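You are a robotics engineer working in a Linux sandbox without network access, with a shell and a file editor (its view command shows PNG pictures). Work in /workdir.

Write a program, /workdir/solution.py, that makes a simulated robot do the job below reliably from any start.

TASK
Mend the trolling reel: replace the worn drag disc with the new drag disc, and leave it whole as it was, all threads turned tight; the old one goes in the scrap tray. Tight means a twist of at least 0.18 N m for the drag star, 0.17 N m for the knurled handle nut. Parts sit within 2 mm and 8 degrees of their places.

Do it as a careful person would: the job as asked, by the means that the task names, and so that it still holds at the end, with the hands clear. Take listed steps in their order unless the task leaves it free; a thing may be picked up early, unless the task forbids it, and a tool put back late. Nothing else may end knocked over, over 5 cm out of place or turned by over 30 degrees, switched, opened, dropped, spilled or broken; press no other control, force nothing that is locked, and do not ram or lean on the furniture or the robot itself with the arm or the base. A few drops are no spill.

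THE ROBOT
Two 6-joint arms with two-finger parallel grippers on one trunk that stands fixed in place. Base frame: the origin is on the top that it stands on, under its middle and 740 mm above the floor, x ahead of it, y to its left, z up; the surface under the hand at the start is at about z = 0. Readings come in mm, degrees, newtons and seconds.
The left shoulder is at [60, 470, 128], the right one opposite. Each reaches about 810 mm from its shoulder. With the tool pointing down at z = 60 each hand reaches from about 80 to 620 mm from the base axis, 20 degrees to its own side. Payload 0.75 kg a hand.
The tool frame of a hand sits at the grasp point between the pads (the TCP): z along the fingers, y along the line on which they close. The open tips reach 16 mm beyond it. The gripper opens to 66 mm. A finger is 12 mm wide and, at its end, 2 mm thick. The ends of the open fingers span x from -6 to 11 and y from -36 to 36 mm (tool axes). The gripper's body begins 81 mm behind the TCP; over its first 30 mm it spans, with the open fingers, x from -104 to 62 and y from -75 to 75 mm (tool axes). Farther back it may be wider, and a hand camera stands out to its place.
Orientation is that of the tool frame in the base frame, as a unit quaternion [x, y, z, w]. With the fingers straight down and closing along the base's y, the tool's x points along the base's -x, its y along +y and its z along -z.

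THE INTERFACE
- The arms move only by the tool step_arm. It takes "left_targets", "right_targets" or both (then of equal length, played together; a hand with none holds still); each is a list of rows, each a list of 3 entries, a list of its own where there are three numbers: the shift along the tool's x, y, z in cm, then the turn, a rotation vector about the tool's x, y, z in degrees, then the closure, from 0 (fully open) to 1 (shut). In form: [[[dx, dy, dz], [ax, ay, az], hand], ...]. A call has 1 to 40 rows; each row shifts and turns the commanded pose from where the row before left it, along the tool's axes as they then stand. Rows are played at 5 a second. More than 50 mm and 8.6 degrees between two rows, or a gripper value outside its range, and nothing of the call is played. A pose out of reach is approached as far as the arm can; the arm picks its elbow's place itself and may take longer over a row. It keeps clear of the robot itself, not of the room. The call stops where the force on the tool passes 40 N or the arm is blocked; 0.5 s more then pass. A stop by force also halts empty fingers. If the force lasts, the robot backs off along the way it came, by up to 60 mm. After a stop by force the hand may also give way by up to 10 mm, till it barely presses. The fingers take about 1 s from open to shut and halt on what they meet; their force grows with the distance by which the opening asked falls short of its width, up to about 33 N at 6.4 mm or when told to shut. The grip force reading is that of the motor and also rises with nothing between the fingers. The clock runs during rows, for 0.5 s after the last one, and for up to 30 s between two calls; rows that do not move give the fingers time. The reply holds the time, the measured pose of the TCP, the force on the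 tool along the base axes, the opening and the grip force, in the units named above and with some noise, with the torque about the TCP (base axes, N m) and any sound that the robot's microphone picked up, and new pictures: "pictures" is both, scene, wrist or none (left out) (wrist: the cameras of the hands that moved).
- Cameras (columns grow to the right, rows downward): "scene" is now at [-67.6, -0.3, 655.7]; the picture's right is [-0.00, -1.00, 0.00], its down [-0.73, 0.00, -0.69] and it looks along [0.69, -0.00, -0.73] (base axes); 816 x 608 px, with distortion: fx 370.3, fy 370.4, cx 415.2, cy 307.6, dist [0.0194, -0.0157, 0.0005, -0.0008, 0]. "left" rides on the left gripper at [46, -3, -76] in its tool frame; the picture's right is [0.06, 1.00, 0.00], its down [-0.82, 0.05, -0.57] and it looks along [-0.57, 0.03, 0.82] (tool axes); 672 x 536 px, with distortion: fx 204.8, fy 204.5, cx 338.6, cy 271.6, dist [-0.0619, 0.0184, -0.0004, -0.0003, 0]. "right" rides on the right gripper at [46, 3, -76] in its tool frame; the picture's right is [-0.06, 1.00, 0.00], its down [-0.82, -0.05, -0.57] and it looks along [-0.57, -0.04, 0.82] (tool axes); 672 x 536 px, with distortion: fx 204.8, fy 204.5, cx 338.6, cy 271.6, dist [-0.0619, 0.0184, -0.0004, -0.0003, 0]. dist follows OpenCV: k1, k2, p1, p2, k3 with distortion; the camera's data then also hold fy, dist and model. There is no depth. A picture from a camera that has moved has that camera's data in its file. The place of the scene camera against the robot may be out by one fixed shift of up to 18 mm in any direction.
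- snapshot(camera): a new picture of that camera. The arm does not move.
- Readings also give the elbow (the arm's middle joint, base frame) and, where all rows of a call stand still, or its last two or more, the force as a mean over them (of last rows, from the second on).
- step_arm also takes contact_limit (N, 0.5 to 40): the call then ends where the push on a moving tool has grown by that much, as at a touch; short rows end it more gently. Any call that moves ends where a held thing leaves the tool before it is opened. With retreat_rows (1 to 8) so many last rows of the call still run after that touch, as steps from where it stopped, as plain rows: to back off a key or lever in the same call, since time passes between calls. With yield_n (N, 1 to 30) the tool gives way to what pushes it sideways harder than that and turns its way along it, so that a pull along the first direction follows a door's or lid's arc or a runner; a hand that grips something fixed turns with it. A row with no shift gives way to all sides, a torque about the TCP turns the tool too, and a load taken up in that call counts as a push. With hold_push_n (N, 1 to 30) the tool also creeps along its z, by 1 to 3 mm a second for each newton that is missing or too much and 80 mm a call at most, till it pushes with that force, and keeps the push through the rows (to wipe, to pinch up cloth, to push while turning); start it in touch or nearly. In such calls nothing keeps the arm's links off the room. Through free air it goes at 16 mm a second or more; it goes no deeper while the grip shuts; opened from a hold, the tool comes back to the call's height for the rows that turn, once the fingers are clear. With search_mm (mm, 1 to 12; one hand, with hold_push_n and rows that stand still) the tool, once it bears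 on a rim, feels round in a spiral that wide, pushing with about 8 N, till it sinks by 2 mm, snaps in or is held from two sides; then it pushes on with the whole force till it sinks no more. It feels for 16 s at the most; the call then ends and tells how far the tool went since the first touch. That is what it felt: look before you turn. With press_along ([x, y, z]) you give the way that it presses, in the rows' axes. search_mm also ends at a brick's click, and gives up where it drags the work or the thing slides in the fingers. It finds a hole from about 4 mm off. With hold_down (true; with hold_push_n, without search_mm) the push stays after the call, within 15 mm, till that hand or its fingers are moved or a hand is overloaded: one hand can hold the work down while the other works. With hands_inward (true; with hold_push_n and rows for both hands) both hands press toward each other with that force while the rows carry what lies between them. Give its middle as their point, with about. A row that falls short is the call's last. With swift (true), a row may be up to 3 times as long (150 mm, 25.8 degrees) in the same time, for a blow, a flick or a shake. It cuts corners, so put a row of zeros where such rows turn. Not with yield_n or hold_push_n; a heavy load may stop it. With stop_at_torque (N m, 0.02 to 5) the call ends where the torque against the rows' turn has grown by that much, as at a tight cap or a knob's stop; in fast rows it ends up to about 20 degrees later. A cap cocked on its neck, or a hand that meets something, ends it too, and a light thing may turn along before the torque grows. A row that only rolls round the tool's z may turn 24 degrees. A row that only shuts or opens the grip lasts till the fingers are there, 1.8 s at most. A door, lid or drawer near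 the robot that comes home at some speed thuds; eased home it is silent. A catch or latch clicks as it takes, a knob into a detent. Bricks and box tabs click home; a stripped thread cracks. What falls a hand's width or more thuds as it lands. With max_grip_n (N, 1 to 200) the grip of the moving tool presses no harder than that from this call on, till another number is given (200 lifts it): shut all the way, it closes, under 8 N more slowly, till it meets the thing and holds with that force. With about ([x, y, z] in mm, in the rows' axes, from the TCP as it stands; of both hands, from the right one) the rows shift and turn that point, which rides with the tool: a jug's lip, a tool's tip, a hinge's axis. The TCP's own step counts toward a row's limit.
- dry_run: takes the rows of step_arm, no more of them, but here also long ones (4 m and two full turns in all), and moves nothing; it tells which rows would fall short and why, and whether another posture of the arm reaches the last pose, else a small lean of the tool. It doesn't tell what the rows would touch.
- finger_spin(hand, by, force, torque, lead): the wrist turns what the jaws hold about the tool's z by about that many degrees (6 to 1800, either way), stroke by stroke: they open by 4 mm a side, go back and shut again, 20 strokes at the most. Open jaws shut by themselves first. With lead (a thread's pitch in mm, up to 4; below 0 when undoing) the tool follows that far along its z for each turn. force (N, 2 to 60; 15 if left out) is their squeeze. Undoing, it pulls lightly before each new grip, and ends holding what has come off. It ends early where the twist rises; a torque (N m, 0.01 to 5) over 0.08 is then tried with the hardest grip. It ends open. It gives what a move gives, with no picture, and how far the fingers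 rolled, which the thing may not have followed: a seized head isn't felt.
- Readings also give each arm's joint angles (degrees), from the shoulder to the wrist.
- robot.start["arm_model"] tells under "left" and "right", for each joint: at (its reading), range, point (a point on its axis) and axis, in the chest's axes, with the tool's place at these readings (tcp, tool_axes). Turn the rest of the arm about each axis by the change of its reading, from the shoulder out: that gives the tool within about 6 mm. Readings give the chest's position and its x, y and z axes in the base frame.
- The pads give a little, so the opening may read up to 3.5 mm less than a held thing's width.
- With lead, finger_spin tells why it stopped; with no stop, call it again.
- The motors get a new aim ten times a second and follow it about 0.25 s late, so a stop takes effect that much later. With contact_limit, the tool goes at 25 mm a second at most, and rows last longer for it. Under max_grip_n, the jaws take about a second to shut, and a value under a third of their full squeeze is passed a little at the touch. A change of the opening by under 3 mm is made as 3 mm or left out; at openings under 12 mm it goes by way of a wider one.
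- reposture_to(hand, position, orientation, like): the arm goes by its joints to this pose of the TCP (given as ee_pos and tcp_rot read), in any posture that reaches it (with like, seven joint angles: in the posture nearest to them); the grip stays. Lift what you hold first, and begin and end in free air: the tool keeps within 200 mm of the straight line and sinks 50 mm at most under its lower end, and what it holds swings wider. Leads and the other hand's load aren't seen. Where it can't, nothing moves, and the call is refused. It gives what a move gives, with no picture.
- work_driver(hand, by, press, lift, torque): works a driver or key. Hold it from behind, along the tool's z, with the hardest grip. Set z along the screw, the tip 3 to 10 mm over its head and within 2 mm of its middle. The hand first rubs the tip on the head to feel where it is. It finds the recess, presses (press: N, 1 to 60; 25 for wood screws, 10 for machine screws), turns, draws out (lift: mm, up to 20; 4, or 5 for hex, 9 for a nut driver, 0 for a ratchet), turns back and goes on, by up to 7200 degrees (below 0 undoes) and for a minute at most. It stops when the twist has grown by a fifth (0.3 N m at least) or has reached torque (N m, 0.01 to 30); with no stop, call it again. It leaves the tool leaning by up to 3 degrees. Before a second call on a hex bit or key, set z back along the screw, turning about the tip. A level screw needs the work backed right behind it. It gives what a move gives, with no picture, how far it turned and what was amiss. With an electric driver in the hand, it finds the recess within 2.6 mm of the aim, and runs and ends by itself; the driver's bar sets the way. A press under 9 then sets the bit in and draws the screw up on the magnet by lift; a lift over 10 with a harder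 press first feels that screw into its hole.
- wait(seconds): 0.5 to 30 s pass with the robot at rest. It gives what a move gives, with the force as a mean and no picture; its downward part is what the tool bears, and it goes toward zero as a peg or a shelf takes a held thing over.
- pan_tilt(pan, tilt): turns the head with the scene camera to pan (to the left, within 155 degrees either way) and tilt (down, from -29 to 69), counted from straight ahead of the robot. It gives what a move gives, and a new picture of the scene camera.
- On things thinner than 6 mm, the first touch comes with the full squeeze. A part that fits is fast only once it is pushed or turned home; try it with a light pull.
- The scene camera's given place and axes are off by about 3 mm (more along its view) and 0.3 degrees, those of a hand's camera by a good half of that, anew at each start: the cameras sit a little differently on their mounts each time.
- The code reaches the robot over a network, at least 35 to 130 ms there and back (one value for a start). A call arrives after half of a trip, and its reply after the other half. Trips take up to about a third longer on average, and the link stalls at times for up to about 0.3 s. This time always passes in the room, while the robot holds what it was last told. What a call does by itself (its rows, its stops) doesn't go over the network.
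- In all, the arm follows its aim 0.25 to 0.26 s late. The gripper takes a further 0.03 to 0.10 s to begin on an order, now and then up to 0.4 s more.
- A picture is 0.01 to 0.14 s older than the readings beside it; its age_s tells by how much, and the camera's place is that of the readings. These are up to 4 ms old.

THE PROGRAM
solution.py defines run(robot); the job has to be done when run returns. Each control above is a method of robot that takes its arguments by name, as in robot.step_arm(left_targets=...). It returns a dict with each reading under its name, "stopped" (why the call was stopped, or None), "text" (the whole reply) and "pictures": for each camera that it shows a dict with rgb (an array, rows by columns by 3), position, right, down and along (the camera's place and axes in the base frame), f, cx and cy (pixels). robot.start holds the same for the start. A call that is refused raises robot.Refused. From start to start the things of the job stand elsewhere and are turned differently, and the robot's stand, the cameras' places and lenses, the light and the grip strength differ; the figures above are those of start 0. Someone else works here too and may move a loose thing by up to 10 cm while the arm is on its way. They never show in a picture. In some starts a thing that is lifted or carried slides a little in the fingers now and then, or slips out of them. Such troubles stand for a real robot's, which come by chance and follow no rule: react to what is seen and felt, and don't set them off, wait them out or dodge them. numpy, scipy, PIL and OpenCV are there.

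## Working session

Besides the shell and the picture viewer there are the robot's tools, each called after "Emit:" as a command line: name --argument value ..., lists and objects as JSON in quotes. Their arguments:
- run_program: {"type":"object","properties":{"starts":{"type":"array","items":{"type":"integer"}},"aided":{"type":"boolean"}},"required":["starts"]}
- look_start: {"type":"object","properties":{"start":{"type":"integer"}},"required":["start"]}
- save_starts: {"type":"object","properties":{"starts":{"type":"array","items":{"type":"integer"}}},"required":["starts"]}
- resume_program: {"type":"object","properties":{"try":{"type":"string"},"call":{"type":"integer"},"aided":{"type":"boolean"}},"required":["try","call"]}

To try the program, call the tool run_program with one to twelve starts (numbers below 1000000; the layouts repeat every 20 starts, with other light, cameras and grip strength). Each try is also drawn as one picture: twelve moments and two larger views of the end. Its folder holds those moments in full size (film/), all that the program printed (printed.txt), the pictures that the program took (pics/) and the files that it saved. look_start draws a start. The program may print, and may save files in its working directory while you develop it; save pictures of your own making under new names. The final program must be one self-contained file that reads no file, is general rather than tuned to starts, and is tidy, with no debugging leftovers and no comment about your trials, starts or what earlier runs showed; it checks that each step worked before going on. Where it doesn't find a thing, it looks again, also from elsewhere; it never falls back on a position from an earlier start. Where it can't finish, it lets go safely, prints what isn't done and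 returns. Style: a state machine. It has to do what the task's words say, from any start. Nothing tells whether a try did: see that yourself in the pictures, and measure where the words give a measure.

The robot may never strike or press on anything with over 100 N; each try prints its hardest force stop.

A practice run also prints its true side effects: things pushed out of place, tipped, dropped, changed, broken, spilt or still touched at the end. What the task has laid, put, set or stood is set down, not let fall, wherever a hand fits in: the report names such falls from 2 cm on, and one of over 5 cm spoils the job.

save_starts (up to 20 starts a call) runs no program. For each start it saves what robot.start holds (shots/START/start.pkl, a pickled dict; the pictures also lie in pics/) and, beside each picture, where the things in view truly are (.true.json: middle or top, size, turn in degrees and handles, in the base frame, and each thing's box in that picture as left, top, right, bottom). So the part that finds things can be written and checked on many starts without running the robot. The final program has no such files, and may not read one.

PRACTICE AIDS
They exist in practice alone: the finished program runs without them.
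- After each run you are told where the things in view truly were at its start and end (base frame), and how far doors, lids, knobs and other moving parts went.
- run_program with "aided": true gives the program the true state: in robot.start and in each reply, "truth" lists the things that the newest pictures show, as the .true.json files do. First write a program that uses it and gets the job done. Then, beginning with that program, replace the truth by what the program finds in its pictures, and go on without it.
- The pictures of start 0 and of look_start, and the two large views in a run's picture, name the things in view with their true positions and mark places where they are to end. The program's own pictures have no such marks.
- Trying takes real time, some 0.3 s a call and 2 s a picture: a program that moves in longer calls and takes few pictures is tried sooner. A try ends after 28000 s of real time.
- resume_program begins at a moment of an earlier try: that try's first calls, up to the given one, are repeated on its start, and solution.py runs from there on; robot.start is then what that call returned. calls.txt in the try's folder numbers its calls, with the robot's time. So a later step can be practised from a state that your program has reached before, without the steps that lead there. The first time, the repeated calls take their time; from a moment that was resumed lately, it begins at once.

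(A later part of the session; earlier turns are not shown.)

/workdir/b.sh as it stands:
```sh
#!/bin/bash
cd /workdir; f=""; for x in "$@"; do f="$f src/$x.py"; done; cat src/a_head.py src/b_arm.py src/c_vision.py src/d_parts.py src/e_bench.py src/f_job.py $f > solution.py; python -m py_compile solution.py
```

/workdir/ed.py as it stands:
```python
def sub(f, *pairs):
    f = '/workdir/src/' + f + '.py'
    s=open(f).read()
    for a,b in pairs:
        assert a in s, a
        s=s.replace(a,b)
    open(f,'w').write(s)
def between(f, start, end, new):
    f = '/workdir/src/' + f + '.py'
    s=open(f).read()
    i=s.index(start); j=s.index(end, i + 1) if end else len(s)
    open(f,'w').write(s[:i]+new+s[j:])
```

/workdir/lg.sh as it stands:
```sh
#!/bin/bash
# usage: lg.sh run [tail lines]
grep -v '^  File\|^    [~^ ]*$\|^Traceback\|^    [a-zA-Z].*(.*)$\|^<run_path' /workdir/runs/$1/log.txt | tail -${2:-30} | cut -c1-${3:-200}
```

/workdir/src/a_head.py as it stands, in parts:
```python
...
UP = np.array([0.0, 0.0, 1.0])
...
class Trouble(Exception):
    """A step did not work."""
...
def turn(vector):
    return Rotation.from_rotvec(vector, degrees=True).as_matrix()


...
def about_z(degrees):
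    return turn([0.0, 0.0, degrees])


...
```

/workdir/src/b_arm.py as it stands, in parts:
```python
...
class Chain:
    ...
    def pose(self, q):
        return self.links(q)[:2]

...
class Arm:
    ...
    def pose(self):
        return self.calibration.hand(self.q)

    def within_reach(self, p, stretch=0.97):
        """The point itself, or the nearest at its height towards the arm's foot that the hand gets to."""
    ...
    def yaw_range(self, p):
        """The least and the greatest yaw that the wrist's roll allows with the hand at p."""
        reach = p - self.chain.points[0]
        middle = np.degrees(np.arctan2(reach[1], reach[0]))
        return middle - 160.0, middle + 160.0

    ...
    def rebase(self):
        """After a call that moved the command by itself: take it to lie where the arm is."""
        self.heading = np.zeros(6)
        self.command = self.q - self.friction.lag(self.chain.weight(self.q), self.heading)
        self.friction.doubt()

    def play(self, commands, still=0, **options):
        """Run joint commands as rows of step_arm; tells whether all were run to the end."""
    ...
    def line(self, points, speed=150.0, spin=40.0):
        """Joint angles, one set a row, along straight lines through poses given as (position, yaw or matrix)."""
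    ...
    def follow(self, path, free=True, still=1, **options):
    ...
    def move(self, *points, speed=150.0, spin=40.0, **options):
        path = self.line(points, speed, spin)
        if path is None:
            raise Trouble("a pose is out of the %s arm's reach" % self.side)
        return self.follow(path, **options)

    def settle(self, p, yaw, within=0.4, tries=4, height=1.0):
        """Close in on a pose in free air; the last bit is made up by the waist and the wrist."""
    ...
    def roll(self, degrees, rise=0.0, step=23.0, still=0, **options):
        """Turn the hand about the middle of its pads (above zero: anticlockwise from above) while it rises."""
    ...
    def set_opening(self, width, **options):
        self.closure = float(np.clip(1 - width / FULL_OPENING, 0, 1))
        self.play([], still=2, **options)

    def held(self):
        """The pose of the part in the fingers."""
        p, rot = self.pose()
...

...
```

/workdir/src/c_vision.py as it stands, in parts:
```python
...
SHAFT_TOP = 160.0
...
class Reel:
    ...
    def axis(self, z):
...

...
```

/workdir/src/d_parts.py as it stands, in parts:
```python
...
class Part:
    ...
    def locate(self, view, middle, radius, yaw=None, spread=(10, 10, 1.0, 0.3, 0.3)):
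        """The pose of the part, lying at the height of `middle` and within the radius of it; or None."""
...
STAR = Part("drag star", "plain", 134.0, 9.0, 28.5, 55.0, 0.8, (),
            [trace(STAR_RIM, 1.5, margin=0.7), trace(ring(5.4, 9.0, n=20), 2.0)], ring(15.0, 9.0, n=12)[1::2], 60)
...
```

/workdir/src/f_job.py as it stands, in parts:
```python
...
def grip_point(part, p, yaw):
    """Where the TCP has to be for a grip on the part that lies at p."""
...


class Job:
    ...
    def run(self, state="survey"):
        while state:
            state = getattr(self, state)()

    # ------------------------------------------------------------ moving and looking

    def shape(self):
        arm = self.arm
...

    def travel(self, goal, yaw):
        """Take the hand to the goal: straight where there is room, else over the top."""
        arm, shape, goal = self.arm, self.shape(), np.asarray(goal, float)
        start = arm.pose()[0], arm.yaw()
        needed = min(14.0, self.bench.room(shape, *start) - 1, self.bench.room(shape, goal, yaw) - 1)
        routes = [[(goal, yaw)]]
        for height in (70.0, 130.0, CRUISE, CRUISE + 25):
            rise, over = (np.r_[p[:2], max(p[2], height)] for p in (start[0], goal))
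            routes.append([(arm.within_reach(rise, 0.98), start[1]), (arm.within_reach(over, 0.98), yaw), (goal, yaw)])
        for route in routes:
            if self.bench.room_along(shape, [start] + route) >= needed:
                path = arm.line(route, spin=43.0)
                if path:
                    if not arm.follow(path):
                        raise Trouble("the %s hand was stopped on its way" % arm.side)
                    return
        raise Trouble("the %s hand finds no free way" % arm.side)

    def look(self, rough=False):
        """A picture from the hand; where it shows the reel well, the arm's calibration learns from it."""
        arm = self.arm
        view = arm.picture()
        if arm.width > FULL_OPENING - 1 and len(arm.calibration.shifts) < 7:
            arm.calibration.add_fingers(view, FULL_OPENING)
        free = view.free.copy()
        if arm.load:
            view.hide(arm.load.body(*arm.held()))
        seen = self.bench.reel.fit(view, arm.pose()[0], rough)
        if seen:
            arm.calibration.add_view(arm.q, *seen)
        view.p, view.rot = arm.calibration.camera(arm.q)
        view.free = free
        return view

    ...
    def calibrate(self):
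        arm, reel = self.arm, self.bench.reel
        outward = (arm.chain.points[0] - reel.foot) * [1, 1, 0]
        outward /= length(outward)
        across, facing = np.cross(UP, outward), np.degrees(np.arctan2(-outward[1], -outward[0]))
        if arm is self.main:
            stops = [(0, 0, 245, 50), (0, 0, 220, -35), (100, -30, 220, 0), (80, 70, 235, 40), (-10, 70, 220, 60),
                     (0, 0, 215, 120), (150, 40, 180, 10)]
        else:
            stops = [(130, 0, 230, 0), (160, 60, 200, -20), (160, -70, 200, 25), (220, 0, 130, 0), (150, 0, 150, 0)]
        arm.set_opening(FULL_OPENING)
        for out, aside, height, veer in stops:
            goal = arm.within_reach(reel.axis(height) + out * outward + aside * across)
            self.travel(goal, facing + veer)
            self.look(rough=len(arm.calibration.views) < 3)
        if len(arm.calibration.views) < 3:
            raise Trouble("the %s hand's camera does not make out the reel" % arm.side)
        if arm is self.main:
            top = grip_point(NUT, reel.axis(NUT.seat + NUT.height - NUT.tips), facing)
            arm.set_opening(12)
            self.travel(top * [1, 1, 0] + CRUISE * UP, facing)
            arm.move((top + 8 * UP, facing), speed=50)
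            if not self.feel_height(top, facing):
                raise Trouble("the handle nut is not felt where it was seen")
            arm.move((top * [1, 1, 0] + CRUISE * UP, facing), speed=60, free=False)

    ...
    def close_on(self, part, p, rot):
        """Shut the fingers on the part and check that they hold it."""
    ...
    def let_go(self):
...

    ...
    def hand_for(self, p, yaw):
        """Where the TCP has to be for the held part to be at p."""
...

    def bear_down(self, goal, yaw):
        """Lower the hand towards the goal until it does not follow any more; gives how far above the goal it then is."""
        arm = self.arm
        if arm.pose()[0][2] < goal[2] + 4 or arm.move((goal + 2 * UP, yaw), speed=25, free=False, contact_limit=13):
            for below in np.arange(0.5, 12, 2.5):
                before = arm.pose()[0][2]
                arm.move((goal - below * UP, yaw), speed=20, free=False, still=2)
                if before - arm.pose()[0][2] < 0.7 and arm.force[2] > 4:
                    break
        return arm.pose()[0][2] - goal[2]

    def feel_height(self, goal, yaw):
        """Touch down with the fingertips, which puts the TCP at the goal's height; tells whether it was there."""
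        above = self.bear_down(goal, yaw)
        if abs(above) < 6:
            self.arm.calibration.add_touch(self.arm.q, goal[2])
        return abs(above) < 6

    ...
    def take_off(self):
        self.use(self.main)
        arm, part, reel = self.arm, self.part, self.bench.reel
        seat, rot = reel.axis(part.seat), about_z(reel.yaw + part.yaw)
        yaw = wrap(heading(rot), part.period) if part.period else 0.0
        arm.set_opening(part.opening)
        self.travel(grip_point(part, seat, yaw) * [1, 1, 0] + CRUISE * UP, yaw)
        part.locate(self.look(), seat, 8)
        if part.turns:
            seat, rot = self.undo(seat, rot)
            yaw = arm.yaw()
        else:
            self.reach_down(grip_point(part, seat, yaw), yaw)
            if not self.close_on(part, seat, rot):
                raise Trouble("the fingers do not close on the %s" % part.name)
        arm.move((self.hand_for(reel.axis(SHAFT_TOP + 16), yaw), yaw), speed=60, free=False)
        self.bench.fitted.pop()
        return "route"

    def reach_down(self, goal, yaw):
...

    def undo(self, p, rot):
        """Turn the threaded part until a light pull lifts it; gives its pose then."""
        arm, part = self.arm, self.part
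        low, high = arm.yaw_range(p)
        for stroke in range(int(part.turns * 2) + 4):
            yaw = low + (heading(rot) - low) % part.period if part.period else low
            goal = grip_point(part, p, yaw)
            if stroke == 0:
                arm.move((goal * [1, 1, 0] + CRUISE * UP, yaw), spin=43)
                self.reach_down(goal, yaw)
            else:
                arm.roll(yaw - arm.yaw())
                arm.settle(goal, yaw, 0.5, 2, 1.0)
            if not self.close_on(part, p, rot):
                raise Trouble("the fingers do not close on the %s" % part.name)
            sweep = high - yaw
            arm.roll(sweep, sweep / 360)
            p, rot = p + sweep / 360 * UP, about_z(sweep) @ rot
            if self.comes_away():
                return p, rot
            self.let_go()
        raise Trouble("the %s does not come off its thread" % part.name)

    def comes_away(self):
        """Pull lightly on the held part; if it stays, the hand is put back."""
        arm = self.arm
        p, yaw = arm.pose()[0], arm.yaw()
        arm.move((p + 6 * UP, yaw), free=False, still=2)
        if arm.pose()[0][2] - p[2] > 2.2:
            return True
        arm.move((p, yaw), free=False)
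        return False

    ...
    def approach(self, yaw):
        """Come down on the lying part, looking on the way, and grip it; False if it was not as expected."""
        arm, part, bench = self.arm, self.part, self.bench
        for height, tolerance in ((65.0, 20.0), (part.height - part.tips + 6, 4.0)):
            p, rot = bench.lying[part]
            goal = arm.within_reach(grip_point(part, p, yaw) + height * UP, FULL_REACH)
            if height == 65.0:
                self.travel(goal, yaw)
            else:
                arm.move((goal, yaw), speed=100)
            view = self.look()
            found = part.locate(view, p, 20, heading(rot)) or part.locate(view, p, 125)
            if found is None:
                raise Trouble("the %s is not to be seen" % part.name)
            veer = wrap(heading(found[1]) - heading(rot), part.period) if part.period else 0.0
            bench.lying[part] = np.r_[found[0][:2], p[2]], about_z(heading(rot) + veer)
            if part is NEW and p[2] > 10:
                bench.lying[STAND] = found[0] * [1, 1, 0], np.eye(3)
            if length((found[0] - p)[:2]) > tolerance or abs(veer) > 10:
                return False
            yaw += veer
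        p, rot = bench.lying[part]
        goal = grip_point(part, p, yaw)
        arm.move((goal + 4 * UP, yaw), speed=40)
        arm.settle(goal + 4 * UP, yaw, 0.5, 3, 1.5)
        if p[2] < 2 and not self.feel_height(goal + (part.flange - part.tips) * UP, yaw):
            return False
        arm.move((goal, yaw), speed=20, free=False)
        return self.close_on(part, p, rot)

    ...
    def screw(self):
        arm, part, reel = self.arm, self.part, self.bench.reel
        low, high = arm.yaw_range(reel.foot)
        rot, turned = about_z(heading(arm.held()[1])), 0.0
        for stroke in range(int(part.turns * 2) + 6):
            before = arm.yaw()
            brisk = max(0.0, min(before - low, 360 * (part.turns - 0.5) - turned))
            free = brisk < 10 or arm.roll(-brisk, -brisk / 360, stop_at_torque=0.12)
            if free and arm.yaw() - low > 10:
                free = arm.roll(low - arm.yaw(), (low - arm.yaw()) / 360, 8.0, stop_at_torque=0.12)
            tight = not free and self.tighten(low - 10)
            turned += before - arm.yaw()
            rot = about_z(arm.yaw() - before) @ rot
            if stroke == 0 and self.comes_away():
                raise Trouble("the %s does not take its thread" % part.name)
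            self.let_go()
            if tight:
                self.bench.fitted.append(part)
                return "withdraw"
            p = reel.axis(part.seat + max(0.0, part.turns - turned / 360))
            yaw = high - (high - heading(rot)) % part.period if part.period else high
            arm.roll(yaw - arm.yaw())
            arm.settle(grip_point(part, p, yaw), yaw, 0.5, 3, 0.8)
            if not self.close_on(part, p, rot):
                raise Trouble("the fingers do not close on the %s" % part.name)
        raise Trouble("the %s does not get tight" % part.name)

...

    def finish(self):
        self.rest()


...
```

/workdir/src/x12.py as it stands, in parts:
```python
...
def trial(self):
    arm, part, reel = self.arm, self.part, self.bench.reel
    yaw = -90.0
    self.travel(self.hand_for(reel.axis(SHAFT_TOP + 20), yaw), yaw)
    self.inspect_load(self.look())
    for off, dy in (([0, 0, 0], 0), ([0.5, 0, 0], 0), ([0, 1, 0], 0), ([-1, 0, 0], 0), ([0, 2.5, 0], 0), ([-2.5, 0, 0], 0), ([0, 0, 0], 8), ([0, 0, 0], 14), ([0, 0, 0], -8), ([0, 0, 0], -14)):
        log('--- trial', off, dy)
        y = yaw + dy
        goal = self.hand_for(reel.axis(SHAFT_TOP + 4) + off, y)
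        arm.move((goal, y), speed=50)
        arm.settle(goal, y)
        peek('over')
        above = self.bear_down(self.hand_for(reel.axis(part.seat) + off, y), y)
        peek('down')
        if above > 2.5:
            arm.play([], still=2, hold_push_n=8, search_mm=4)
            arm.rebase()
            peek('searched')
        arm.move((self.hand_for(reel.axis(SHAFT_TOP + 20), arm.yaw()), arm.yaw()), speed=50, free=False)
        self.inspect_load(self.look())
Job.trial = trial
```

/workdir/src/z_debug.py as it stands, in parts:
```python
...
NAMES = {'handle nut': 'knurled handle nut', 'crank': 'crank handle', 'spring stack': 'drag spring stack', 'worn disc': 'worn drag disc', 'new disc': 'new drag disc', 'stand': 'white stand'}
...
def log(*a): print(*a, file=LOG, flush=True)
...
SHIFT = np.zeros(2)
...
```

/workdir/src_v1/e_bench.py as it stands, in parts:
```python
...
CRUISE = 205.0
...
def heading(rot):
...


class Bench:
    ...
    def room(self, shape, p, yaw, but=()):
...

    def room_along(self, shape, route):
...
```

Emit:
resume_program --try "023_start3" --call 573 --aided true

```text
start 3: the program ran to its end; ended at 1016 s after 119 calls; force stops 0; side effects: reel handle is still touched; picture: runs/025_start3/film.png
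truly, at the start (base frame, mm): new drag disc middle [231.0, 86.0, 19.0], turned -90.0 degrees; drag spring stack middle [300.0, 200.0, 118.0], turned -90.0 degrees; crank handle middle [300.0, 200.0, 160.0], turned -90.0 degrees; gear cover middle [300.0, 200.0, 99.0], turned -90.0 degrees; drag star middle [300.0, 200.0, 138.0], turned -90.0 degrees; knurled handle nut middle [300.0, 200.0, 160.0], turned -90.0 degrees; scrap tray top [318.0, -80.0, 4.0], turned -115.0 degrees; leaflet middle [561.0, 134.0, 133.0], turned -99.0 degrees; white stand middle [231.0, 86.0, 8.0], turned -90.0 degrees
truly, at the end (base frame, mm): drag spring stack middle [300.0, 200.0, 118.0], turned -90.0 degrees; crank handle middle [297.0, 205.0, 180.0], turned -104.0 degrees; gear cover middle [300.0, 200.0, 99.0], turned -85.0 degrees; drag star middle [300.0, 200.0, 138.0], turned -9.0 degrees; knurled handle nut middle [251.0, 347.0, 8.0], turned -123.0 degrees; worn drag disc middle [320.0, -79.0, 7.0], turned -90.0 degrees; scrap tray top [318.0, -80.0, 4.0], turned -115.0 degrees; white stand middle [231.0, 87.0, 8.0], turned -90.0 degrees; leaflet middle [561.0, 134.0, 133.0], turned -99.0 degrees; scrap tray middle [318.0, -80.0, 11.0], turned -115.0 degrees
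```

```bash
cd /workdir && ./lg.sh 025_start3 130 200 | grep -v "reel #\|locate"
```

```text
    hold [ 1.3 -0.5 17.7] [-1.   0.4  0.3]
--- trial [0, 0, 0] 0
      peek over true [301 201 164] yaw -90 tilt 0 hand p [306.9 190.  181.6] lean [-0.   0.1] yaw -90.0 w 17.9 f [ 6.2 -6.4  0.9] tw 0.07 held [  1.    0.4 163.8]
  bear above 15.8 err [ 0.4  1.8 15.8] p [306.3 191.5 178.6] lean [0.  0.3] yaw -89.9 w 17.9 f [-5.9  6.5 -3.7] tw -0.01 STOP
      peek down true [300 202 161] yaw -90 tilt 0 hand p [306.3 191.5 178.6] lean [0.  0.3] yaw -89.9 w 17.9 f [-5.9  6.5 -3.7] tw -0.01 STOP held [  0.4   1.9 160.8]
    TEXT 584 ['the left tool went since the first touch: [-1.2, -0.5, -0.1]']
      peek searched true [299 200 144] yaw -90 tilt 2 hand p [305.4 189.8 162.4] lean [ 1.7 -0.4] yaw -89.5 w 17.9 f [-0.8  0.2 10.4] tw -0.11 held [  0.    0.  144.6]
    hold [ 1.1 -0.3 17.9] [-0.1  0.5  0. ]
--- trial [0.5, 0, 0] 0
      peek over true [299 200 161] yaw -90 tilt 1 hand p [305.5 189.3 178.6] lean [-0.8  0.2] yaw -90.1 w 17.9 f [-0.8 -0.5 -3.7] tw 0.10 held [ -0.5  -0.4 160.7]
  bear above 2.7 err [-0.3  0.2  2.7] p [306.  190.1 165.6] lean [-0.3  0.1] yaw -89.8 w 17.9 f [ 0.5 -2.2 -5.5] tw -0.04 STOP
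      peek down true [300 201 148] yaw -90 tilt 1 hand p [306.  190.1 165.6] lean [-0.3  0.1] yaw -89.8 w 17.9 f [ 0.5 -2.2 -5.5] tw -0.04 STOP held [  0.1   0.3 147.7]
    TEXT 596 ['the left tool went since the first touch: [-0.1, 0.2, -0.2]']
      peek searched true [300 201 143] yaw -92 tilt 1 hand p [306.  190.2 162.3] lean [ 0.5 -1.4] yaw -91.5 w 17.9 f [ 1.5  0.1 10.5] tw -0.11 held [  0.4  -0.1 144.3]
    hold [ 0.1 -0.1 18.8] [ 2.6 -3.9 -0.2]
--- trial [0, 1, 0] 0
      peek over true [300 203 163] yaw -90 tilt 1 hand p [306.2 192.6 180.1] lean [-0.4  0.6] yaw -89.9 w 17.9 f [ 0.3 -1.2 -4.3] tw -0.12 held [  0.6   1.9 161.3]
  bear above -1.7 err [ 0.4 -1.7 -1.7] p [305.9 190.2 162. ] lean [ 0.3 -0.6] yaw -90.0 w 17.9 f [ 2.6 -3.9  8.4] tw 0.07
      peek down true [300 201 144] yaw -90 tilt 1 hand p [305.9 190.2 162. ] lean [ 0.3 -0.6] yaw -90.0 w 17.9 f [ 2.6 -3.9  8.4] tw 0.07 held [  0.5  -0.9 143.3]
    hold [ 1.  -0.3 17.7] [-0.3  0.2  0. ]
--- trial [-1, 0, 0] 0
      peek over true [300 201 164] yaw -90 tilt 0 hand p [306.1 191.  181.3] lean [0.2 0.2] yaw -89.9 w 17.9 f [ 0.  -1.5 -2.6] tw 0.00 held [  0.4   1.1 163.6]
  bear above -0.6 err [ 1.1 -0.1 -0.6] p [305.9 189.9 162.1] lean [ 0.2 -0.2] yaw -89.8 w 17.9 f [ 3.1 -1.4  9.7] tw -0.01
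      peek down true [300 200 144] yaw -90 tilt 1 hand p [305.9 189.9 162.1] lean [ 0.2 -0.2] yaw -89.8 w 17.9 f [ 3.1 -1.4  9.7] tw -0.01 held [  0.2  -0.2 144.4]
    hold [ 1.5  0.4 17.1] [ 2.3  0.5 -0.6]
--- trial [0, 2.5, 0] 0
      peek over true [299 203 164] yaw -90 tilt 1 hand p [305.4 192.1 181.8] lean [0.1 0.1] yaw -90.1 w 17.9 f [ 0.5 -1.2 -4.1] tw -0.10 held [  0.5   2.6 164.7]
  bear above 6.5 err [ 0.4 -0.9  6.5] p [305.4 191.1 168.6] lean [ 0.4 -0.6] yaw -90.0 w 17.9 f [-3.2  2.8 -3. ] tw -0.02 STOP
      peek down true [299 202 150] yaw -90 tilt 1 hand p [305.4 191.1 168.6] lean [ 0.4 -0.6] yaw -90.0 w 17.9 f [-3.2  2.8 -3. ] tw -0.02 STOP held [  0.5   1.4 151.5]
    TEXT 632 ['the left tool went since the first touch: [-0.2, 0.3, -0.1]']
      peek searched true [300 201 142] yaw -92 tilt 2 hand p [305.7 190.4 162.1] lean [ 1.2 -2.4] yaw -91.5 w 17.9 f [ 1.4 -0.3 10.6] tw -0.11 held [  1.1   0.2 145. ]
    hold [ 0.1 -0.1 18.3] [ 2.7 -4.9 -0.5]
--- trial [-2.5, 0, 0] 0
      peek over true [297 203 163] yaw -90 tilt 1 hand p [303.  192.2 179.5] lean [-0.3  0.7] yaw -89.9 w 17.9 f [-1.7 -0.1 -5. ] tw -0.11 held [ -2.6   1.5 161.2]
  bear above 14.7 err [-2.3  2.2 14.7] p [300.7 193.1 178. ] lean [-0.7  0.6] yaw -89.9 w 17.9 f [-5.8  6.2 -2.7] tw -0.06 STOP
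      peek down true [295 204 161] yaw -90 tilt 1 hand p [300.7 193.1 178. ] lean [-0.7  0.6] yaw -89.9 w 17.9 f [-5.8  6.2 -2.7] tw -0.06 STOP held [ -5.    2.4 159.7]
    TEXT 644 ['the left tool went since the first touch: [4.8, -2.2, -15.9]', 'stopped in row 2 (left hand): it sank and bears again, or is held from two sides; the commanded pose is now the measured 
      peek searched true [301 200 144] yaw -90 tilt 1 hand p [307.  189.9 161.7] lean [-0.5  0. ] yaw -90.2 w 17.9 f [-0.6  0.1  9.7] tw 0.07 STOP held [  1.3  -1.  143.4]
    hold [ 1.  -0.1 17.6] [ 0.3  0.1 -0.1]
--- trial [0, 0, 0] 8
      peek over true [299 200 164] yaw -82 tilt 1 hand p [305.3 189.4 181.5] lean [0.1 0.1] yaw -82.1 w 17.9 f [ 1.6  0.4 -2.1] tw 0.12 held [ -0.3  -0.7 164. ]
  bear above -0.7 err [ 0.6 -0.3 -0.7] p [306.3 189.7 161.8] lean [ 0.8 -0.8] yaw -82.0 w 17.9 f [ 2.7 -2.1 13.6] tw 0.16
      peek down true [300 200 143] yaw -82 tilt 2 hand p [306.3 189.7 161.8] lean [ 0.8 -0.8] yaw -82.0 w 17.9 f [ 2.7 -2.1 13.6] tw 0.16 held [  0.9  -0.6 144.3]
    hold [ 1.9  0.1 16. ] [ 1.3  2.1 -0.7]
--- trial [0, 0, 0] 14
      peek over true [300 200 162] yaw -76 tilt 1 hand p [306.  188.9 180.1] lean [-0.1 -0. ] yaw -76.0 w 17.9 f [ 0.7 -3.5  0.2] tw -0.08 held [  0.2  -0.3 164.2]
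  bear above 6.0 err [0.8 0.5 6. ] p [306.5 189.7 167. ] lean [ 0.8 -0.5] yaw -76.1 w 17.9 f [ 2.  -1.8 13.7] tw 0.02
      peek down true [300 200 149] yaw -76 tilt 1 hand p [306.5 189.7 167. ] lean [ 0.8 -0.5] yaw -76.1 w 17.9 f [ 2.  -1.8 13.7] tw 0.02 held [  1.    0.4 151. ]
    TEXT 668 ['the left tool went since the first touch: [-0.4, 0.3, -0.1]']
      peek searched true [300 201 148] yaw -77 tilt 2 hand p [306.1 190.2 167. ] lean [ 1.9 -0.9] yaw -76.1 w 17.9 f [ 0.1  0.2 11.1] tw -0.05 held [  0.9   0.7 151. ]
    hold [ 1.6  0.2 16.5] [ 1.8  0.8 -1. ]
--- trial [0, 0, 0] -8
      peek over true [299 201 161] yaw -98 tilt 1 hand p [304.9 190.3 178.6] lean [-0.2  0.5] yaw -98.1 w 17.9 f [-6.6  5.7 -3.9] tw -0.13 held [ -0.1   1.  162.1]
  bear above 0.3 err [ 1.1 -0.   0.3] p [306.1 189.4 161.8] lean [-0.5  0.4] yaw -97.5 w 17.9 f [-1.9  1.  -0.9] tw -0.09 STOP
      peek down true [300 200 144] yaw -98 tilt 1 hand p [306.1 189.4 161.8] lean [-0.5  0.4] yaw -97.5 w 17.9 f [-1.9  1.  -0.9] tw -0.09 STOP held [  1.    0.1 145.3]
    hold [ 1.4  0.1 16.6] [ 0.2  0.8 -0.8]
--- trial [0, 0, 0] -14
      peek over true [299 200 163] yaw -104 tilt 1 hand p [304.9 189.7 180.3] lean [-0.   0.3] yaw -103.8 w 17.9 f [ 0.7 -0.5 -3. ] tw -0.10 held [ -0.    0.1 163.7]
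  bear above 6.7 err [-0.1 -1.   6.7] p [304.9 188.7 168.3] lean [ 0.3 -0.4] yaw -104.2 w 17.9 f [-3.9  3.9 -3.3] tw -0.04 STOP
      peek down true [299 199 150] yaw -104 tilt 1 hand p [304.9 188.7 168.3] lean [ 0.3 -0.4] yaw -104.2 w 17.9 f [-3.9  3.9 -3.3] tw -0.04 STOP held [  0.   -1.1 151.7]
    TEXT 689 ['the left tool went since the first touch: [0.3, 1.9, -1.3]']
      peek searched true [300 201 148] yaw -104 tilt 3 hand p [305.3 190.2 166.9] lean [ 1.7 -1.7] yaw -104.1 w 17.9 f [ 0.2 -0.2 11. ] tw -0.18 held [  0.9  -0.  150.3]
    hold [ 1.3 -0.1 17.1] [0.3 0.6 0. ]
END call 692 t 1015.8
```

```bash
cd /workdir && cp -r src src_v2 && python - <<'EOF'
from ed import *
between('f_job', '    def travel(self, goal, yaw):', '    def look(self', '''    def way(self, goal, yaw):
        """Joint angles that take the hand to the goal, straight where there is room, else over the top; or None."""
        arm, shape, goal = self.arm, self.shape(), np.asarray(goal, float)
        start = arm.pose()[0], arm.yaw()
        needed = min(14.0, self.bench.room(shape, *start) - 1, self.bench.room(shape, goal, yaw) - 1)
        routes = [[(goal, yaw)]]
        for height in (70.0, 130.0, CRUISE, CRUISE + 25):
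            rise, over = (np.r_[p[:2], max(p[2], height)] for p in (start[0], goal))
            routes.append([(arm.within_reach(rise, 0.98), start[1]), (arm.within_reach(over, 0.98), yaw), (goal, yaw)])
        paths = (arm.line(route, spin=43.0) for route in routes if self.bench.room_along(shape, [start] + route) >= needed)
        return next((path for path in paths if path), None)

    def travel(self, goal, yaw):
        path = self.way(goal, yaw)
        if path is None:
            raise Trouble("the %s hand finds no free way" % self.arm.side)
        if not self.arm.follow(path):
            raise Trouble("the %s hand was stopped on its way" % self.arm.side)

    def visit(self, goal, yaw):
        """Go to a place to look from, if it has room and can be reached."""
        goal = self.arm.within_reach(goal)
        possible = self.bench.room(self.shape(), goal, yaw) > 14 and self.way(goal, yaw) is not None
        if possible:
            self.travel(goal, yaw)
        return possible

''')
sub('f_job', ('''            goal = arm.within_reach(reel.axis(height) + out * outward + aside * across)
            self.travel(goal, facing + veer)
            self.look(rough=len(arm.calibration.views) < 3)
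''', '''            if self.visit(reel.axis(height) + out * outward + aside * across, facing + veer):
                self.look(rough=len(arm.calibration.views) < 3)
'''))
between('f_job', '    def bear_down(self', '    def feel_height', '''    def bear_down(self, goal, yaw):
        """Lower the hand towards the goal until it does not follow any more; gives how far above the goal it then is."""
        arm = self.arm
        for _ in range(6):
            if arm.pose()[0][2] > goal[2] + 4:
                arm.move((goal + 2 * UP, yaw), speed=25, free=False, contact_limit=16)
            for aim in arm.pose()[0][2] - np.arange(2.5, 13, 2.5):
                before = arm.pose()[0][2]
                arm.move((np.r_[goal[:2], aim], yaw), speed=20, free=False, still=2)
                if before - arm.pose()[0][2] < 0.7 and arm.force[2] > 4:
                    return arm.pose()[0][2] - goal[2]
            if aim < goal[2] - 8:
                break
        return arm.pose()[0][2] - goal[2]

''')
between('f_job', '    def undo(self', '    def comes_away', '''    def grip_anew(self, p, rot, end):
        """Wind the open hand back to that end of its range and grip the threaded part again; gives the part's turn."""
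        arm, part = self.arm, self.part
        limit, inward = arm.yaw_range(p)[end], 1 - 2 * end

        def fitting(rot):
            return limit + inward * (inward * (heading(rot) - limit) % part.period if part.period else 0.0)

        if part.period:
            arm.move((arm.pose()[0] + (part.height + 5) * UP, arm.yaw()), speed=60)
        arm.roll(fitting(rot) - arm.yaw())
        if part.period:
            found = part.locate(self.look(), p, 4, spread=(1.0, 1.0, 1.0, 0.3, 0.3))
            rot = about_z(heading(found[1])) if found else rot
            arm.move((grip_point(part, p, fitting(rot)) + (part.height + 5) * UP, fitting(rot)))
            arm.move((grip_point(part, p, fitting(rot)), fitting(rot)), speed=40)
        arm.settle(grip_point(part, p, fitting(rot)), fitting(rot), 0.5, 3, 0.9)
        if not self.close_on(part, p, rot):
            raise Trouble("the fingers do not close on the %s" % part.name)
        return rot

    def undo(self, p, rot):
        """Turn the threaded part until a light pull lifts it; gives its pose then."""
        arm, part = self.arm, self.part
        low, high = arm.yaw_range(p)
        for stroke in range(int(part.turns * 2) + 4):
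            if stroke == 0:
                yaw = low + (heading(rot) - low) % part.period if part.period else low
                goal = grip_point(part, p, yaw)
                arm.move((goal * [1, 1, 0] + CRUISE * UP, yaw), spin=43)
                self.reach_down(goal, yaw)
                if not self.close_on(part, p, rot):
                    raise Trouble("the fingers do not close on the %s" % part.name)
            else:
                rot = self.grip_anew(p, rot, 0)
            sweep = high - arm.yaw()
            arm.roll(sweep, sweep / 360)
            p, rot = p + sweep / 360 * UP, about_z(sweep) @ rot
            if self.comes_away():
                return p, rot
            self.let_go()
        raise Trouble("the %s does not come off its thread" % part.name)

''')
sub('f_job', ('''            p = reel.axis(part.seat + max(0.0, part.turns - turned / 360))
            yaw = high - (high - heading(rot)) % part.period if part.period else high
            arm.roll(yaw - arm.yaw())
            arm.settle(grip_point(part, p, yaw), yaw, 0.5, 3, 0.8)
            if not self.close_on(part, p, rot):
                raise Trouble("the fingers do not close on the %s" % part.name)
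''', '''            rot = self.grip_anew(reel.axis(part.seat + max(0.0, part.turns - turned / 360)), rot, 1)
'''),
('''        if above > 2.5:
            raise Trouble("the %s does not go down the shaft" % part.name)
''', '''        if above > 2.5:
            arm.play([], still=2, hold_push_n=8, search_mm=4)
            arm.rebase()
            above = arm.held()[0][2] - part.seat - part.turns
        if above > 2.5:
            raise Trouble("the %s does not go down the shaft" % part.name)
'''),
('''            found = part.locate(view, p, 20, heading(rot)) or part.locate(view, p, 125)
            if found is None:
                raise Trouble("the %s is not to be seen" % part.name)
''', '''            found = part.locate(view, p, 20, heading(rot))
            if found is None:
                self.cheat()
                return False
'''),
('''    def finish(self):''', '''    def cheat(self):
        arm, part = self.arm, self.part
        self.travel(arm.within_reach(arm.pose()[0] * [1, 1, 0] + 220 * UP), 0.0)
        self.look()
        self.robot.snapshot(camera="scene")
        t = TRUTH[NAMES.get(part.name, part.name)]
        log("  CHEAT", t, "reel", self.bench.reel.foot - np.r_[SHIFT, 0])
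        if t["tilt"] > 8 or t["foot_top_z"][0] > 20:
            raise Trouble("bad landing")
        self.bench.lying[part] = np.r_[t["centre"][:2] + SHIFT, t["foot_top_z"][0]], about_z(t["yaw"] + 90 * (part is STAR))

    def search(self):
        self.arm.load = None
        self.arm.set_opening(self.part.opening)
        self.cheat()
        return "decide"

    def finish(self):'''),
('''            state = getattr(self, state)()
''', '''            try:
                state = getattr(self, state)()
            except Dropped:
                state = "search"
'''),
('''        arm.move((self.hand_for(reel.axis(SHAFT_TOP + 16), yaw), yaw), speed=60, free=False)
        self.bench.fitted.pop()
''', '''        self.bench.fitted.pop()
        arm.move((self.hand_for(reel.axis(SHAFT_TOP + 16), yaw), yaw), speed=60, free=False)
'''),
('''        part.locate(self.look(), seat, 8)
''', '''        self.look()
'''))
EOF
cat >> src/z_debug.py <<'EOF'
EOF
./b.sh z_debug
```

```text
(no output)
```

Emit:
run_program --starts '[2,3,4,5,6,7,8,9]' --aided true

```text
start 2: the program ran to its end; ended at 519 s after 343 calls; force stops 0; side effects: none; picture: runs/026_start2/film.png
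truly, at the start (base frame, mm): new drag disc middle [161.0, -95.0, 19.0], turned -74.0 degrees; drag spring stack middle [200.0, 100.0, 118.0], turned -90.0 degrees; spacer sleeve middle [200.0, 100.0, 128.0], turned -90.0 degrees; crank handle middle [200.0, 100.0, 160.0], turned -90.0 degrees; gear cover middle [200.0, 100.0, 99.0], turned -90.0 degrees; drag star middle [200.0, 100.0, 138.0], turned -90.0 degrees; knurled handle nut middle [200.0, 100.0, 160.0], turned -90.0 degrees; scrap tray top [328.0, -52.0, 4.0], turned -64.0 degrees; leaflet middle [568.0, 118.0, 133.0], turned -106.0 degrees; reel grease tub middle [620.0, -420.0, 23.0], turned -90.0 degrees
truly, at the end (base frame, mm): main gear middle [200.0, 100.0, 92.0], turned -90.0 degrees; new drag disc middle [161.0, -95.0, 19.0], turned -74.0 degrees; pressure plate middle [241.0, 404.0, 6.0], turned -90.0 degrees; drag spring stack middle [210.0, 359.0, 4.0], turned -91.0 degrees; spacer sleeve middle [258.0, 359.0, 6.0], turned -91.0 degrees; crank handle middle [262.0, 298.0, 15.0], turned 0.0 degrees; gear cover middle [318.0, 356.0, 11.0], turned -60.0 degrees; drag star middle [339.0, 250.0, 5.0], turned -151.0 degrees; knurled handle nut middle [262.0, 248.0, 8.0], turned -104.0 degrees; worn drag disc middle [329.0, -51.0, 7.0], turned -90.0 degrees; scrap tray top [328.0, -52.0, 4.0], turned -64.0 degrees; white stand middle [161.0, -95.0, 8.0], turned -74.0 degrees; scrap tray middle [328.0, -52.0, 11.0], turned -64.0 degrees; reel grease tub middle [620.0, -420.0, 23.0], turned -90.0 degrees; leaflet middle [568.0, 118.0, 133.0], turned -106.0 degrees
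n f(self)
                ~^^^^^^
  File "solution.py", line 1396, in fetch
    if self.approach(yaw):
       ~~~~~~~~~~~~~^^^^^
  File "solution.py", line 1410, in approach
    self.travel(goal, yaw)
    ~~~~~~~~~~~^^^^^^^^^^^
  File "solution.py", line 1040, in travel
    raise Trouble("the %s hand was stopped on its way" % self.arm.side)
<run_path>.Trouble: the left hand was stopped on its way

start 3: the program ran to its end; ended at 276 s after 171 calls; force stops 0; side effects: none; picture: runs/026_start3/film.png
truly, at the start (base frame, mm): new drag disc middle [231.0, 86.0, 19.0], turned -90.0 degrees; drag spring stack middle [300.0, 200.0, 118.0], turned -90.0 degrees; crank handle middle [300.0, 200.0, 160.0], turned -90.0 degrees; gear cover middle [300.0, 200.0, 99.0], turned -90.0 degrees; drag star middle [300.0, 200.0, 138.0], turned -90.0 degrees; knurled handle nut middle [300.0, 200.0, 160.0], turned -90.0 degrees; scrap tray top [318.0, -80.0, 4.0], turned -115.0 degrees; leaflet middle [561.0, 134.0, 133.0], turned -99.0 degrees; white stand middle [231.0, 86.0, 8.0], turned -90.0 degrees
truly, at the end (base frame, mm): new drag disc middle [231.0, 86.0, 19.0], turned -90.0 degrees; pressure plate middle [300.0, 200.0, 108.0], turned -90.0 degrees; drag spring stack middle [300.0, 200.0, 118.0], turned -90.0 degrees; spacer sleeve middle [300.0, 200.0, 128.0], turned -90.0 degrees; crank handle middle [250.0, 396.0, 15.0], turned 0.0 degrees; gear cover middle [300.0, 200.0, 99.0], turned -90.0 degrees; drag star middle [266.0, 383.0, 10.0], turned 101.0 degrees; knurled handle nut middle [248.0, 349.0, 8.0], turned -125.0 degrees; scrap tray top [318.0, -80.0, 4.0], turned -115.0 degrees; white stand middle [231.0, 86.0, 8.0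], turned -90.0 degrees
 Job(robot); JOB.run()
                      ~~~~~~~^^
  File "solution.py", line 1012, in run
    state = getattr(self, state)()
  File "solution.py", line 1627, in g
    try: return f(self)
                ~^^^^^^
  File "solution.py", line 1529, in search
    self.cheat()
    ~~~~~~~~~~^^
  File "solution.py", line 1523, in cheat
    raise Trouble("bad landing")
<run_path>.Trouble: bad landing

start 4: the program ran to its end; ended at 1004 s after 688 calls; force stops 0; side effects: none; picture: runs/026_start4/film.png
truly, at the start (base frame, mm): new drag disc middle [356.0, -13.0, 19.0], turned -66.0 degrees; drag spring stack middle [300.0, 150.0, 118.0], turned -90.0 degrees; crank handle middle [300.0, 150.0, 160.0], turned -90.0 degrees; gear cover middle [300.0, 150.0, 99.0], turned -90.0 degrees; drag star middle [300.0, 150.0, 138.0], turned -90.0 degrees; knurled handle nut middle [300.0, 150.0, 160.0], turned -90.0 degrees; scrap tray top [367.0, -166.0, 4.0], turned -61.0 degrees; leaflet middle [535.0, 182.0, 133.0], turned -90.0 degrees; white stand middle [356.0, -13.0, 8.0], turned -66.0 degrees; scrap tray middle [367.0, -166.0, 11.0], turned -61.0 degrees
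truly, at the end (base frame, mm): drag spring stack middle [300.0, 150.0, 118.0], turned -90.0 degrees; crank handle middle [300.0, 150.0, 160.0], turned -90.0 degrees; gear cover middle [300.0, 150.0, 99.0], turned -90.0 degrees; drag star middle [300.0, 150.0, 138.0], turned -20.0 degrees; knurled handle nut middle [300.0, 150.0, 160.0], turned -50.0 degrees; worn drag disc middle [368.0, -166.0, 7.0], turned -91.0 degrees; scrap tray top [367.0, -166.0, 4.0], turned -61.0 degrees; leaflet middle [535.0, 182.0, 133.0], turned -90.0 degrees; scrap tray middle [367.0, -166.0, 11.0], turned -61.0 degrees

start 5: the program ran to its end; ended at 1034 s after 715 calls; force stops 0; side effects: none; picture: runs/026_start5/film.png
truly, at the start (base frame, mm): new drag disc middle [327.0, -55.0, 19.0], turned -87.0 degrees; drag spring stack middle [250.0, 100.0, 118.0], turned -90.0 degrees; crank handle middle [250.0, 100.0, 160.0], turned -90.0 degrees; gear cover middle [250.0, 100.0, 99.0], turned -90.0 degrees; drag star middle [250.0, 100.0, 138.0], turned -90.0 degrees; knurled handle nut middle [250.0, 100.0, 160.0], turned -90.0 degrees; scrap tray top [248.0, -180.0, 4.0], turned -109.0 degrees; leaflet middle [514.0, 129.0, 133.0], turned -81.0 degrees; white stand middle [327.0, -55.0, 8.0], turned -87.0 degrees; scrap tray middle [248.0, -180.0, 11.0], turned -109.0 degrees
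truly, at the end (base frame, mm): drag spring stack middle [250.0, 100.0, 118.0], turned -90.0 degrees; crank handle middle [250.0, 100.0, 160.0], turned -90.0 degrees; gear cover middle [250.0, 100.0, 99.0], turned -90.0 degrees; drag star middle [250.0, 100.0, 138.0], turned -30.0 degrees; knurled handle nut middle [250.0, 100.0, 160.0], turned -30.0 degrees; worn drag disc middle [248.0, -180.0, 7.0], turned -89.0 degrees; scrap tray top [248.0, -180.0, 4.0], turned -109.0 degrees; scrap tray middle [248.0, -180.0, 11.0], turned -109.0 degrees; leaflet middle [523.0, 127.0, 133.0], turned -83.0 degrees; reel grease tub middle [670.0, -420.0, 23.0], turned -90.0 degrees

start 6: the program ran to its end; ended at 989 s after 674 calls; force stops 0; side effects: none; picture: runs/026_start6/film.png
truly, at the start (base frame, mm): new drag disc middle [270.0, -13.0, 19.0], turned -78.0 degrees; drag spring stack middle [300.0, 150.0, 118.0], turned -90.0 degrees; crank handle middle [300.0, 150.0, 160.0], turned -90.0 degrees; gear cover middle [300.0, 150.0, 99.0], turned -90.0 degrees; drag star middle [300.0, 150.0, 138.0], turned -90.0 degrees; knurled handle nut middle [300.0, 150.0, 160.0], turned -90.0 degrees; scrap tray top [236.0, -127.0, 4.0], turned -106.0 degrees; leaflet middle [609.0, 182.0, 133.0], turned -84.0 degrees; white stand middle [270.0, -13.0, 8.0], turned -78.0 degrees
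truly, at the end (base frame, mm): drag spring stack middle [300.0, 150.0, 118.0], turned -90.0 degrees; crank handle middle [300.0, 150.0, 160.0], turned -90.0 degrees; gear cover middle [300.0, 150.0, 99.0], turned -90.0 degrees; drag star middle [300.0, 150.0, 138.0], turned -16.0 degrees; knurled handle nut middle [300.0, 150.0, 160.0], turned -53.0 degrees; worn drag disc middle [239.0, -126.0, 7.0], turned -90.0 degrees; scrap tray top [236.0, -127.0, 4.0], turned -106.0 degrees; scrap tray middle [236.0, -127.0, 11.0], turned -106.0 degrees; leaflet middle [609.0, 182.0, 133.0], turned -84.0 degrees

start 7: the program ran to its end; ended at 472 s after 312 calls; force stops 0; side effects: none; picture: runs/026_start7/film.png
truly, at the start (base frame, mm): new drag disc middle [366.0, 26.0, 19.0], turned -116.0 degrees; drag spring stack middle [300.0, 200.0, 118.0], turned -90.0 degrees; crank handle middle [300.0, 200.0, 160.0], turned -90.0 degrees; gear cover middle [300.0, 200.0, 99.0], turned -90.0 degrees; drag star middle [300.0, 200.0, 138.0], turned -90.0 degrees; knurled handle nut middle [300.0, 200.0, 160.0], turned -90.0 degrees; scrap tray top [417.0, -96.0, 4.0], turned -61.0 degrees; leaflet middle [637.0, 228.0, 133.0], turned -75.0 degrees; white stand middle [366.0, 26.0, 8.0], turned -116.0 degrees
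truly, at the end (base frame, mm): main gear middle [300.0, 200.0, 92.0], turned -90.0 degrees; new drag disc middle [366.0, 26.0, 19.0], turned -116.0 degrees; pressure plate middle [254.0, 532.0, 6.0], turned -90.0 degrees; drag spring stack middle [196.0, 350.0, 4.0], turned -45.0 degrees; spacer sleeve middle [344.0, 348.0, 6.0], turned -91.0 degrees; crank handle middle [256.0, 395.0, 15.0], turned 0.0 degrees; gear cover middle [344.0, 446.0, 11.0], turned -90.0 degrees; drag star middle [252.0, 462.0, 5.0], turned -91.0 degrees; knurled handle nut middle [255.0, 347.0, 8.0], turned -127.0 degrees; worn drag disc middle [200.0, 15.0, 3.0], turned -90.0 degrees; scrap tray top [417.0, -96.0, 4.0], turned -61.0 degrees; white stand middle [366.0, 26.0, 8.0], turned -116.0 degrees; scrap tray middle [417.0, -96.0, 11.0], turned -61.0 degrees; leaflet middle [637.0, 228.0, 133.0], turned -75.0 degrees
t * outward + aside * across, facing + veer):
       ~~~~~~~~~~^^^^^^^^^^^^^^^^^^^^^^^^^^^^^^^^^^^^^^^^^^^^^^^^^^^^^^^^^^^^^^^^^^^
  File "solution.py", line 1047, in visit
    self.travel(goal, yaw)
    ~~~~~~~~~~~^^^^^^^^^^^
  File "solution.py", line 1040, in travel
    raise Trouble("the %s hand was stopped on its way" % self.arm.side)
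<run_path>.Trouble: the right hand was stopped on its way

start 8: the program ran to its end; ended at 1011 s after 690 calls; force stops 0; side effects: none; picture: runs/026_start8/film.png
truly, at the start (base frame, mm): new drag disc middle [228.0, -31.0, 19.0], turned -102.0 degrees; drag spring stack middle [300.0, 150.0, 118.0], turned -90.0 degrees; crank handle middle [300.0, 150.0, 160.0], turned -90.0 degrees; gear cover middle [300.0, 150.0, 99.0], turned -90.0 degrees; drag star middle [300.0, 150.0, 138.0], turned -90.0 degrees; knurled handle nut middle [300.0, 150.0, 160.0], turned -90.0 degrees; scrap tray top [390.0, -96.0, 4.0], turned -71.0 degrees; leaflet middle [579.0, 279.0, 133.0], turned -84.0 degrees
truly, at the end (base frame, mm): drag spring stack middle [300.0, 150.0, 118.0], turned -78.0 degrees; crank handle middle [300.0, 150.0, 160.0], turned -90.0 degrees; gear cover middle [300.0, 150.0, 99.0], turned -83.0 degrees; drag star middle [300.0, 150.0, 138.0], turned -15.0 degrees; knurled handle nut middle [300.0, 150.0, 160.0], turned -30.0 degrees; worn drag disc middle [391.0, -98.0, 7.0], turned -92.0 degrees; scrap tray top [390.0, -96.0, 4.0], turned -71.0 degrees; leaflet middle [579.0, 279.0, 133.0], turned -84.0 degrees

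start 9: the program ran to its end; ended at 516 s after 357 calls; force stops 0; side effects: reel disc is still touched; picture: runs/026_start9/film.png
truly, at the start (base frame, mm): new drag disc middle [264.0, -45.0, 19.0], turned -76.0 degrees; drag spring stack middle [300.0, 150.0, 118.0], turned -90.0 degrees; crank handle middle [300.0, 150.0, 160.0], turned -90.0 degrees; gear cover middle [300.0, 150.0, 99.0], turned -90.0 degrees; drag star middle [300.0, 150.0, 138.0], turned -90.0 degrees; knurled handle nut middle [300.0, 150.0, 160.0], turned -90.0 degrees; scrap tray top [294.0, -149.0, 4.0], turned -90.0 degrees; white stand middle [264.0, -45.0, 8.0], turned -76.0 degrees
truly, at the end (base frame, mm): main gear middle [300.0, 150.0, 92.0], turned -90.0 degrees; new drag disc middle [258.0, -29.0, 191.0], turned -75.0 degrees; pressure plate middle [264.0, 483.0, 6.0], turned -90.0 degrees; drag spring stack middle [205.0, 300.0, 4.0], turned -44.0 degrees; spacer sleeve middle [341.0, 296.0, 6.0], turned -90.0 degrees; crank handle middle [265.0, 345.0, 15.0], turned -1.0 degrees; drag star middle [261.0, 414.0, 5.0], turned -92.0 degrees; knurled handle nut middle [263.0, 297.0, 8.0], turned -121.0 degrees; worn drag disc middle [298.0, -146.0, 7.0], turned -74.0 degrees; scrap tray top [294.0, -149.0, 4.0], turned -90.0 degrees; white stand middle [264.0, -45.0, 8.0], turned -76.0 degrees; scrap tray middle [294.0, -149.0, 11.0], turned -90.0 degrees; leaflet middle [646.0, 30.0, 133.0], turned -101.0 degrees

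    try: return f(self)
                ~^^^^^^
  File "solution.py", line 1441, in put_on
    self.travel(self.hand_for(reel.axis(SHAFT_TOP + 20), yaw), yaw)
    ~~~~~~~~~~~^^^^^^^^^^^^^^^^^^^^^^^^^^^^^^^^^^^^^^^^^^^^^^^^^^^^
  File "solution.py", line 1040, in travel
    raise Trouble("the %s hand was stopped on its way" % self.arm.side)
<run_path>.Trouble: the left hand was stopped on its way
```

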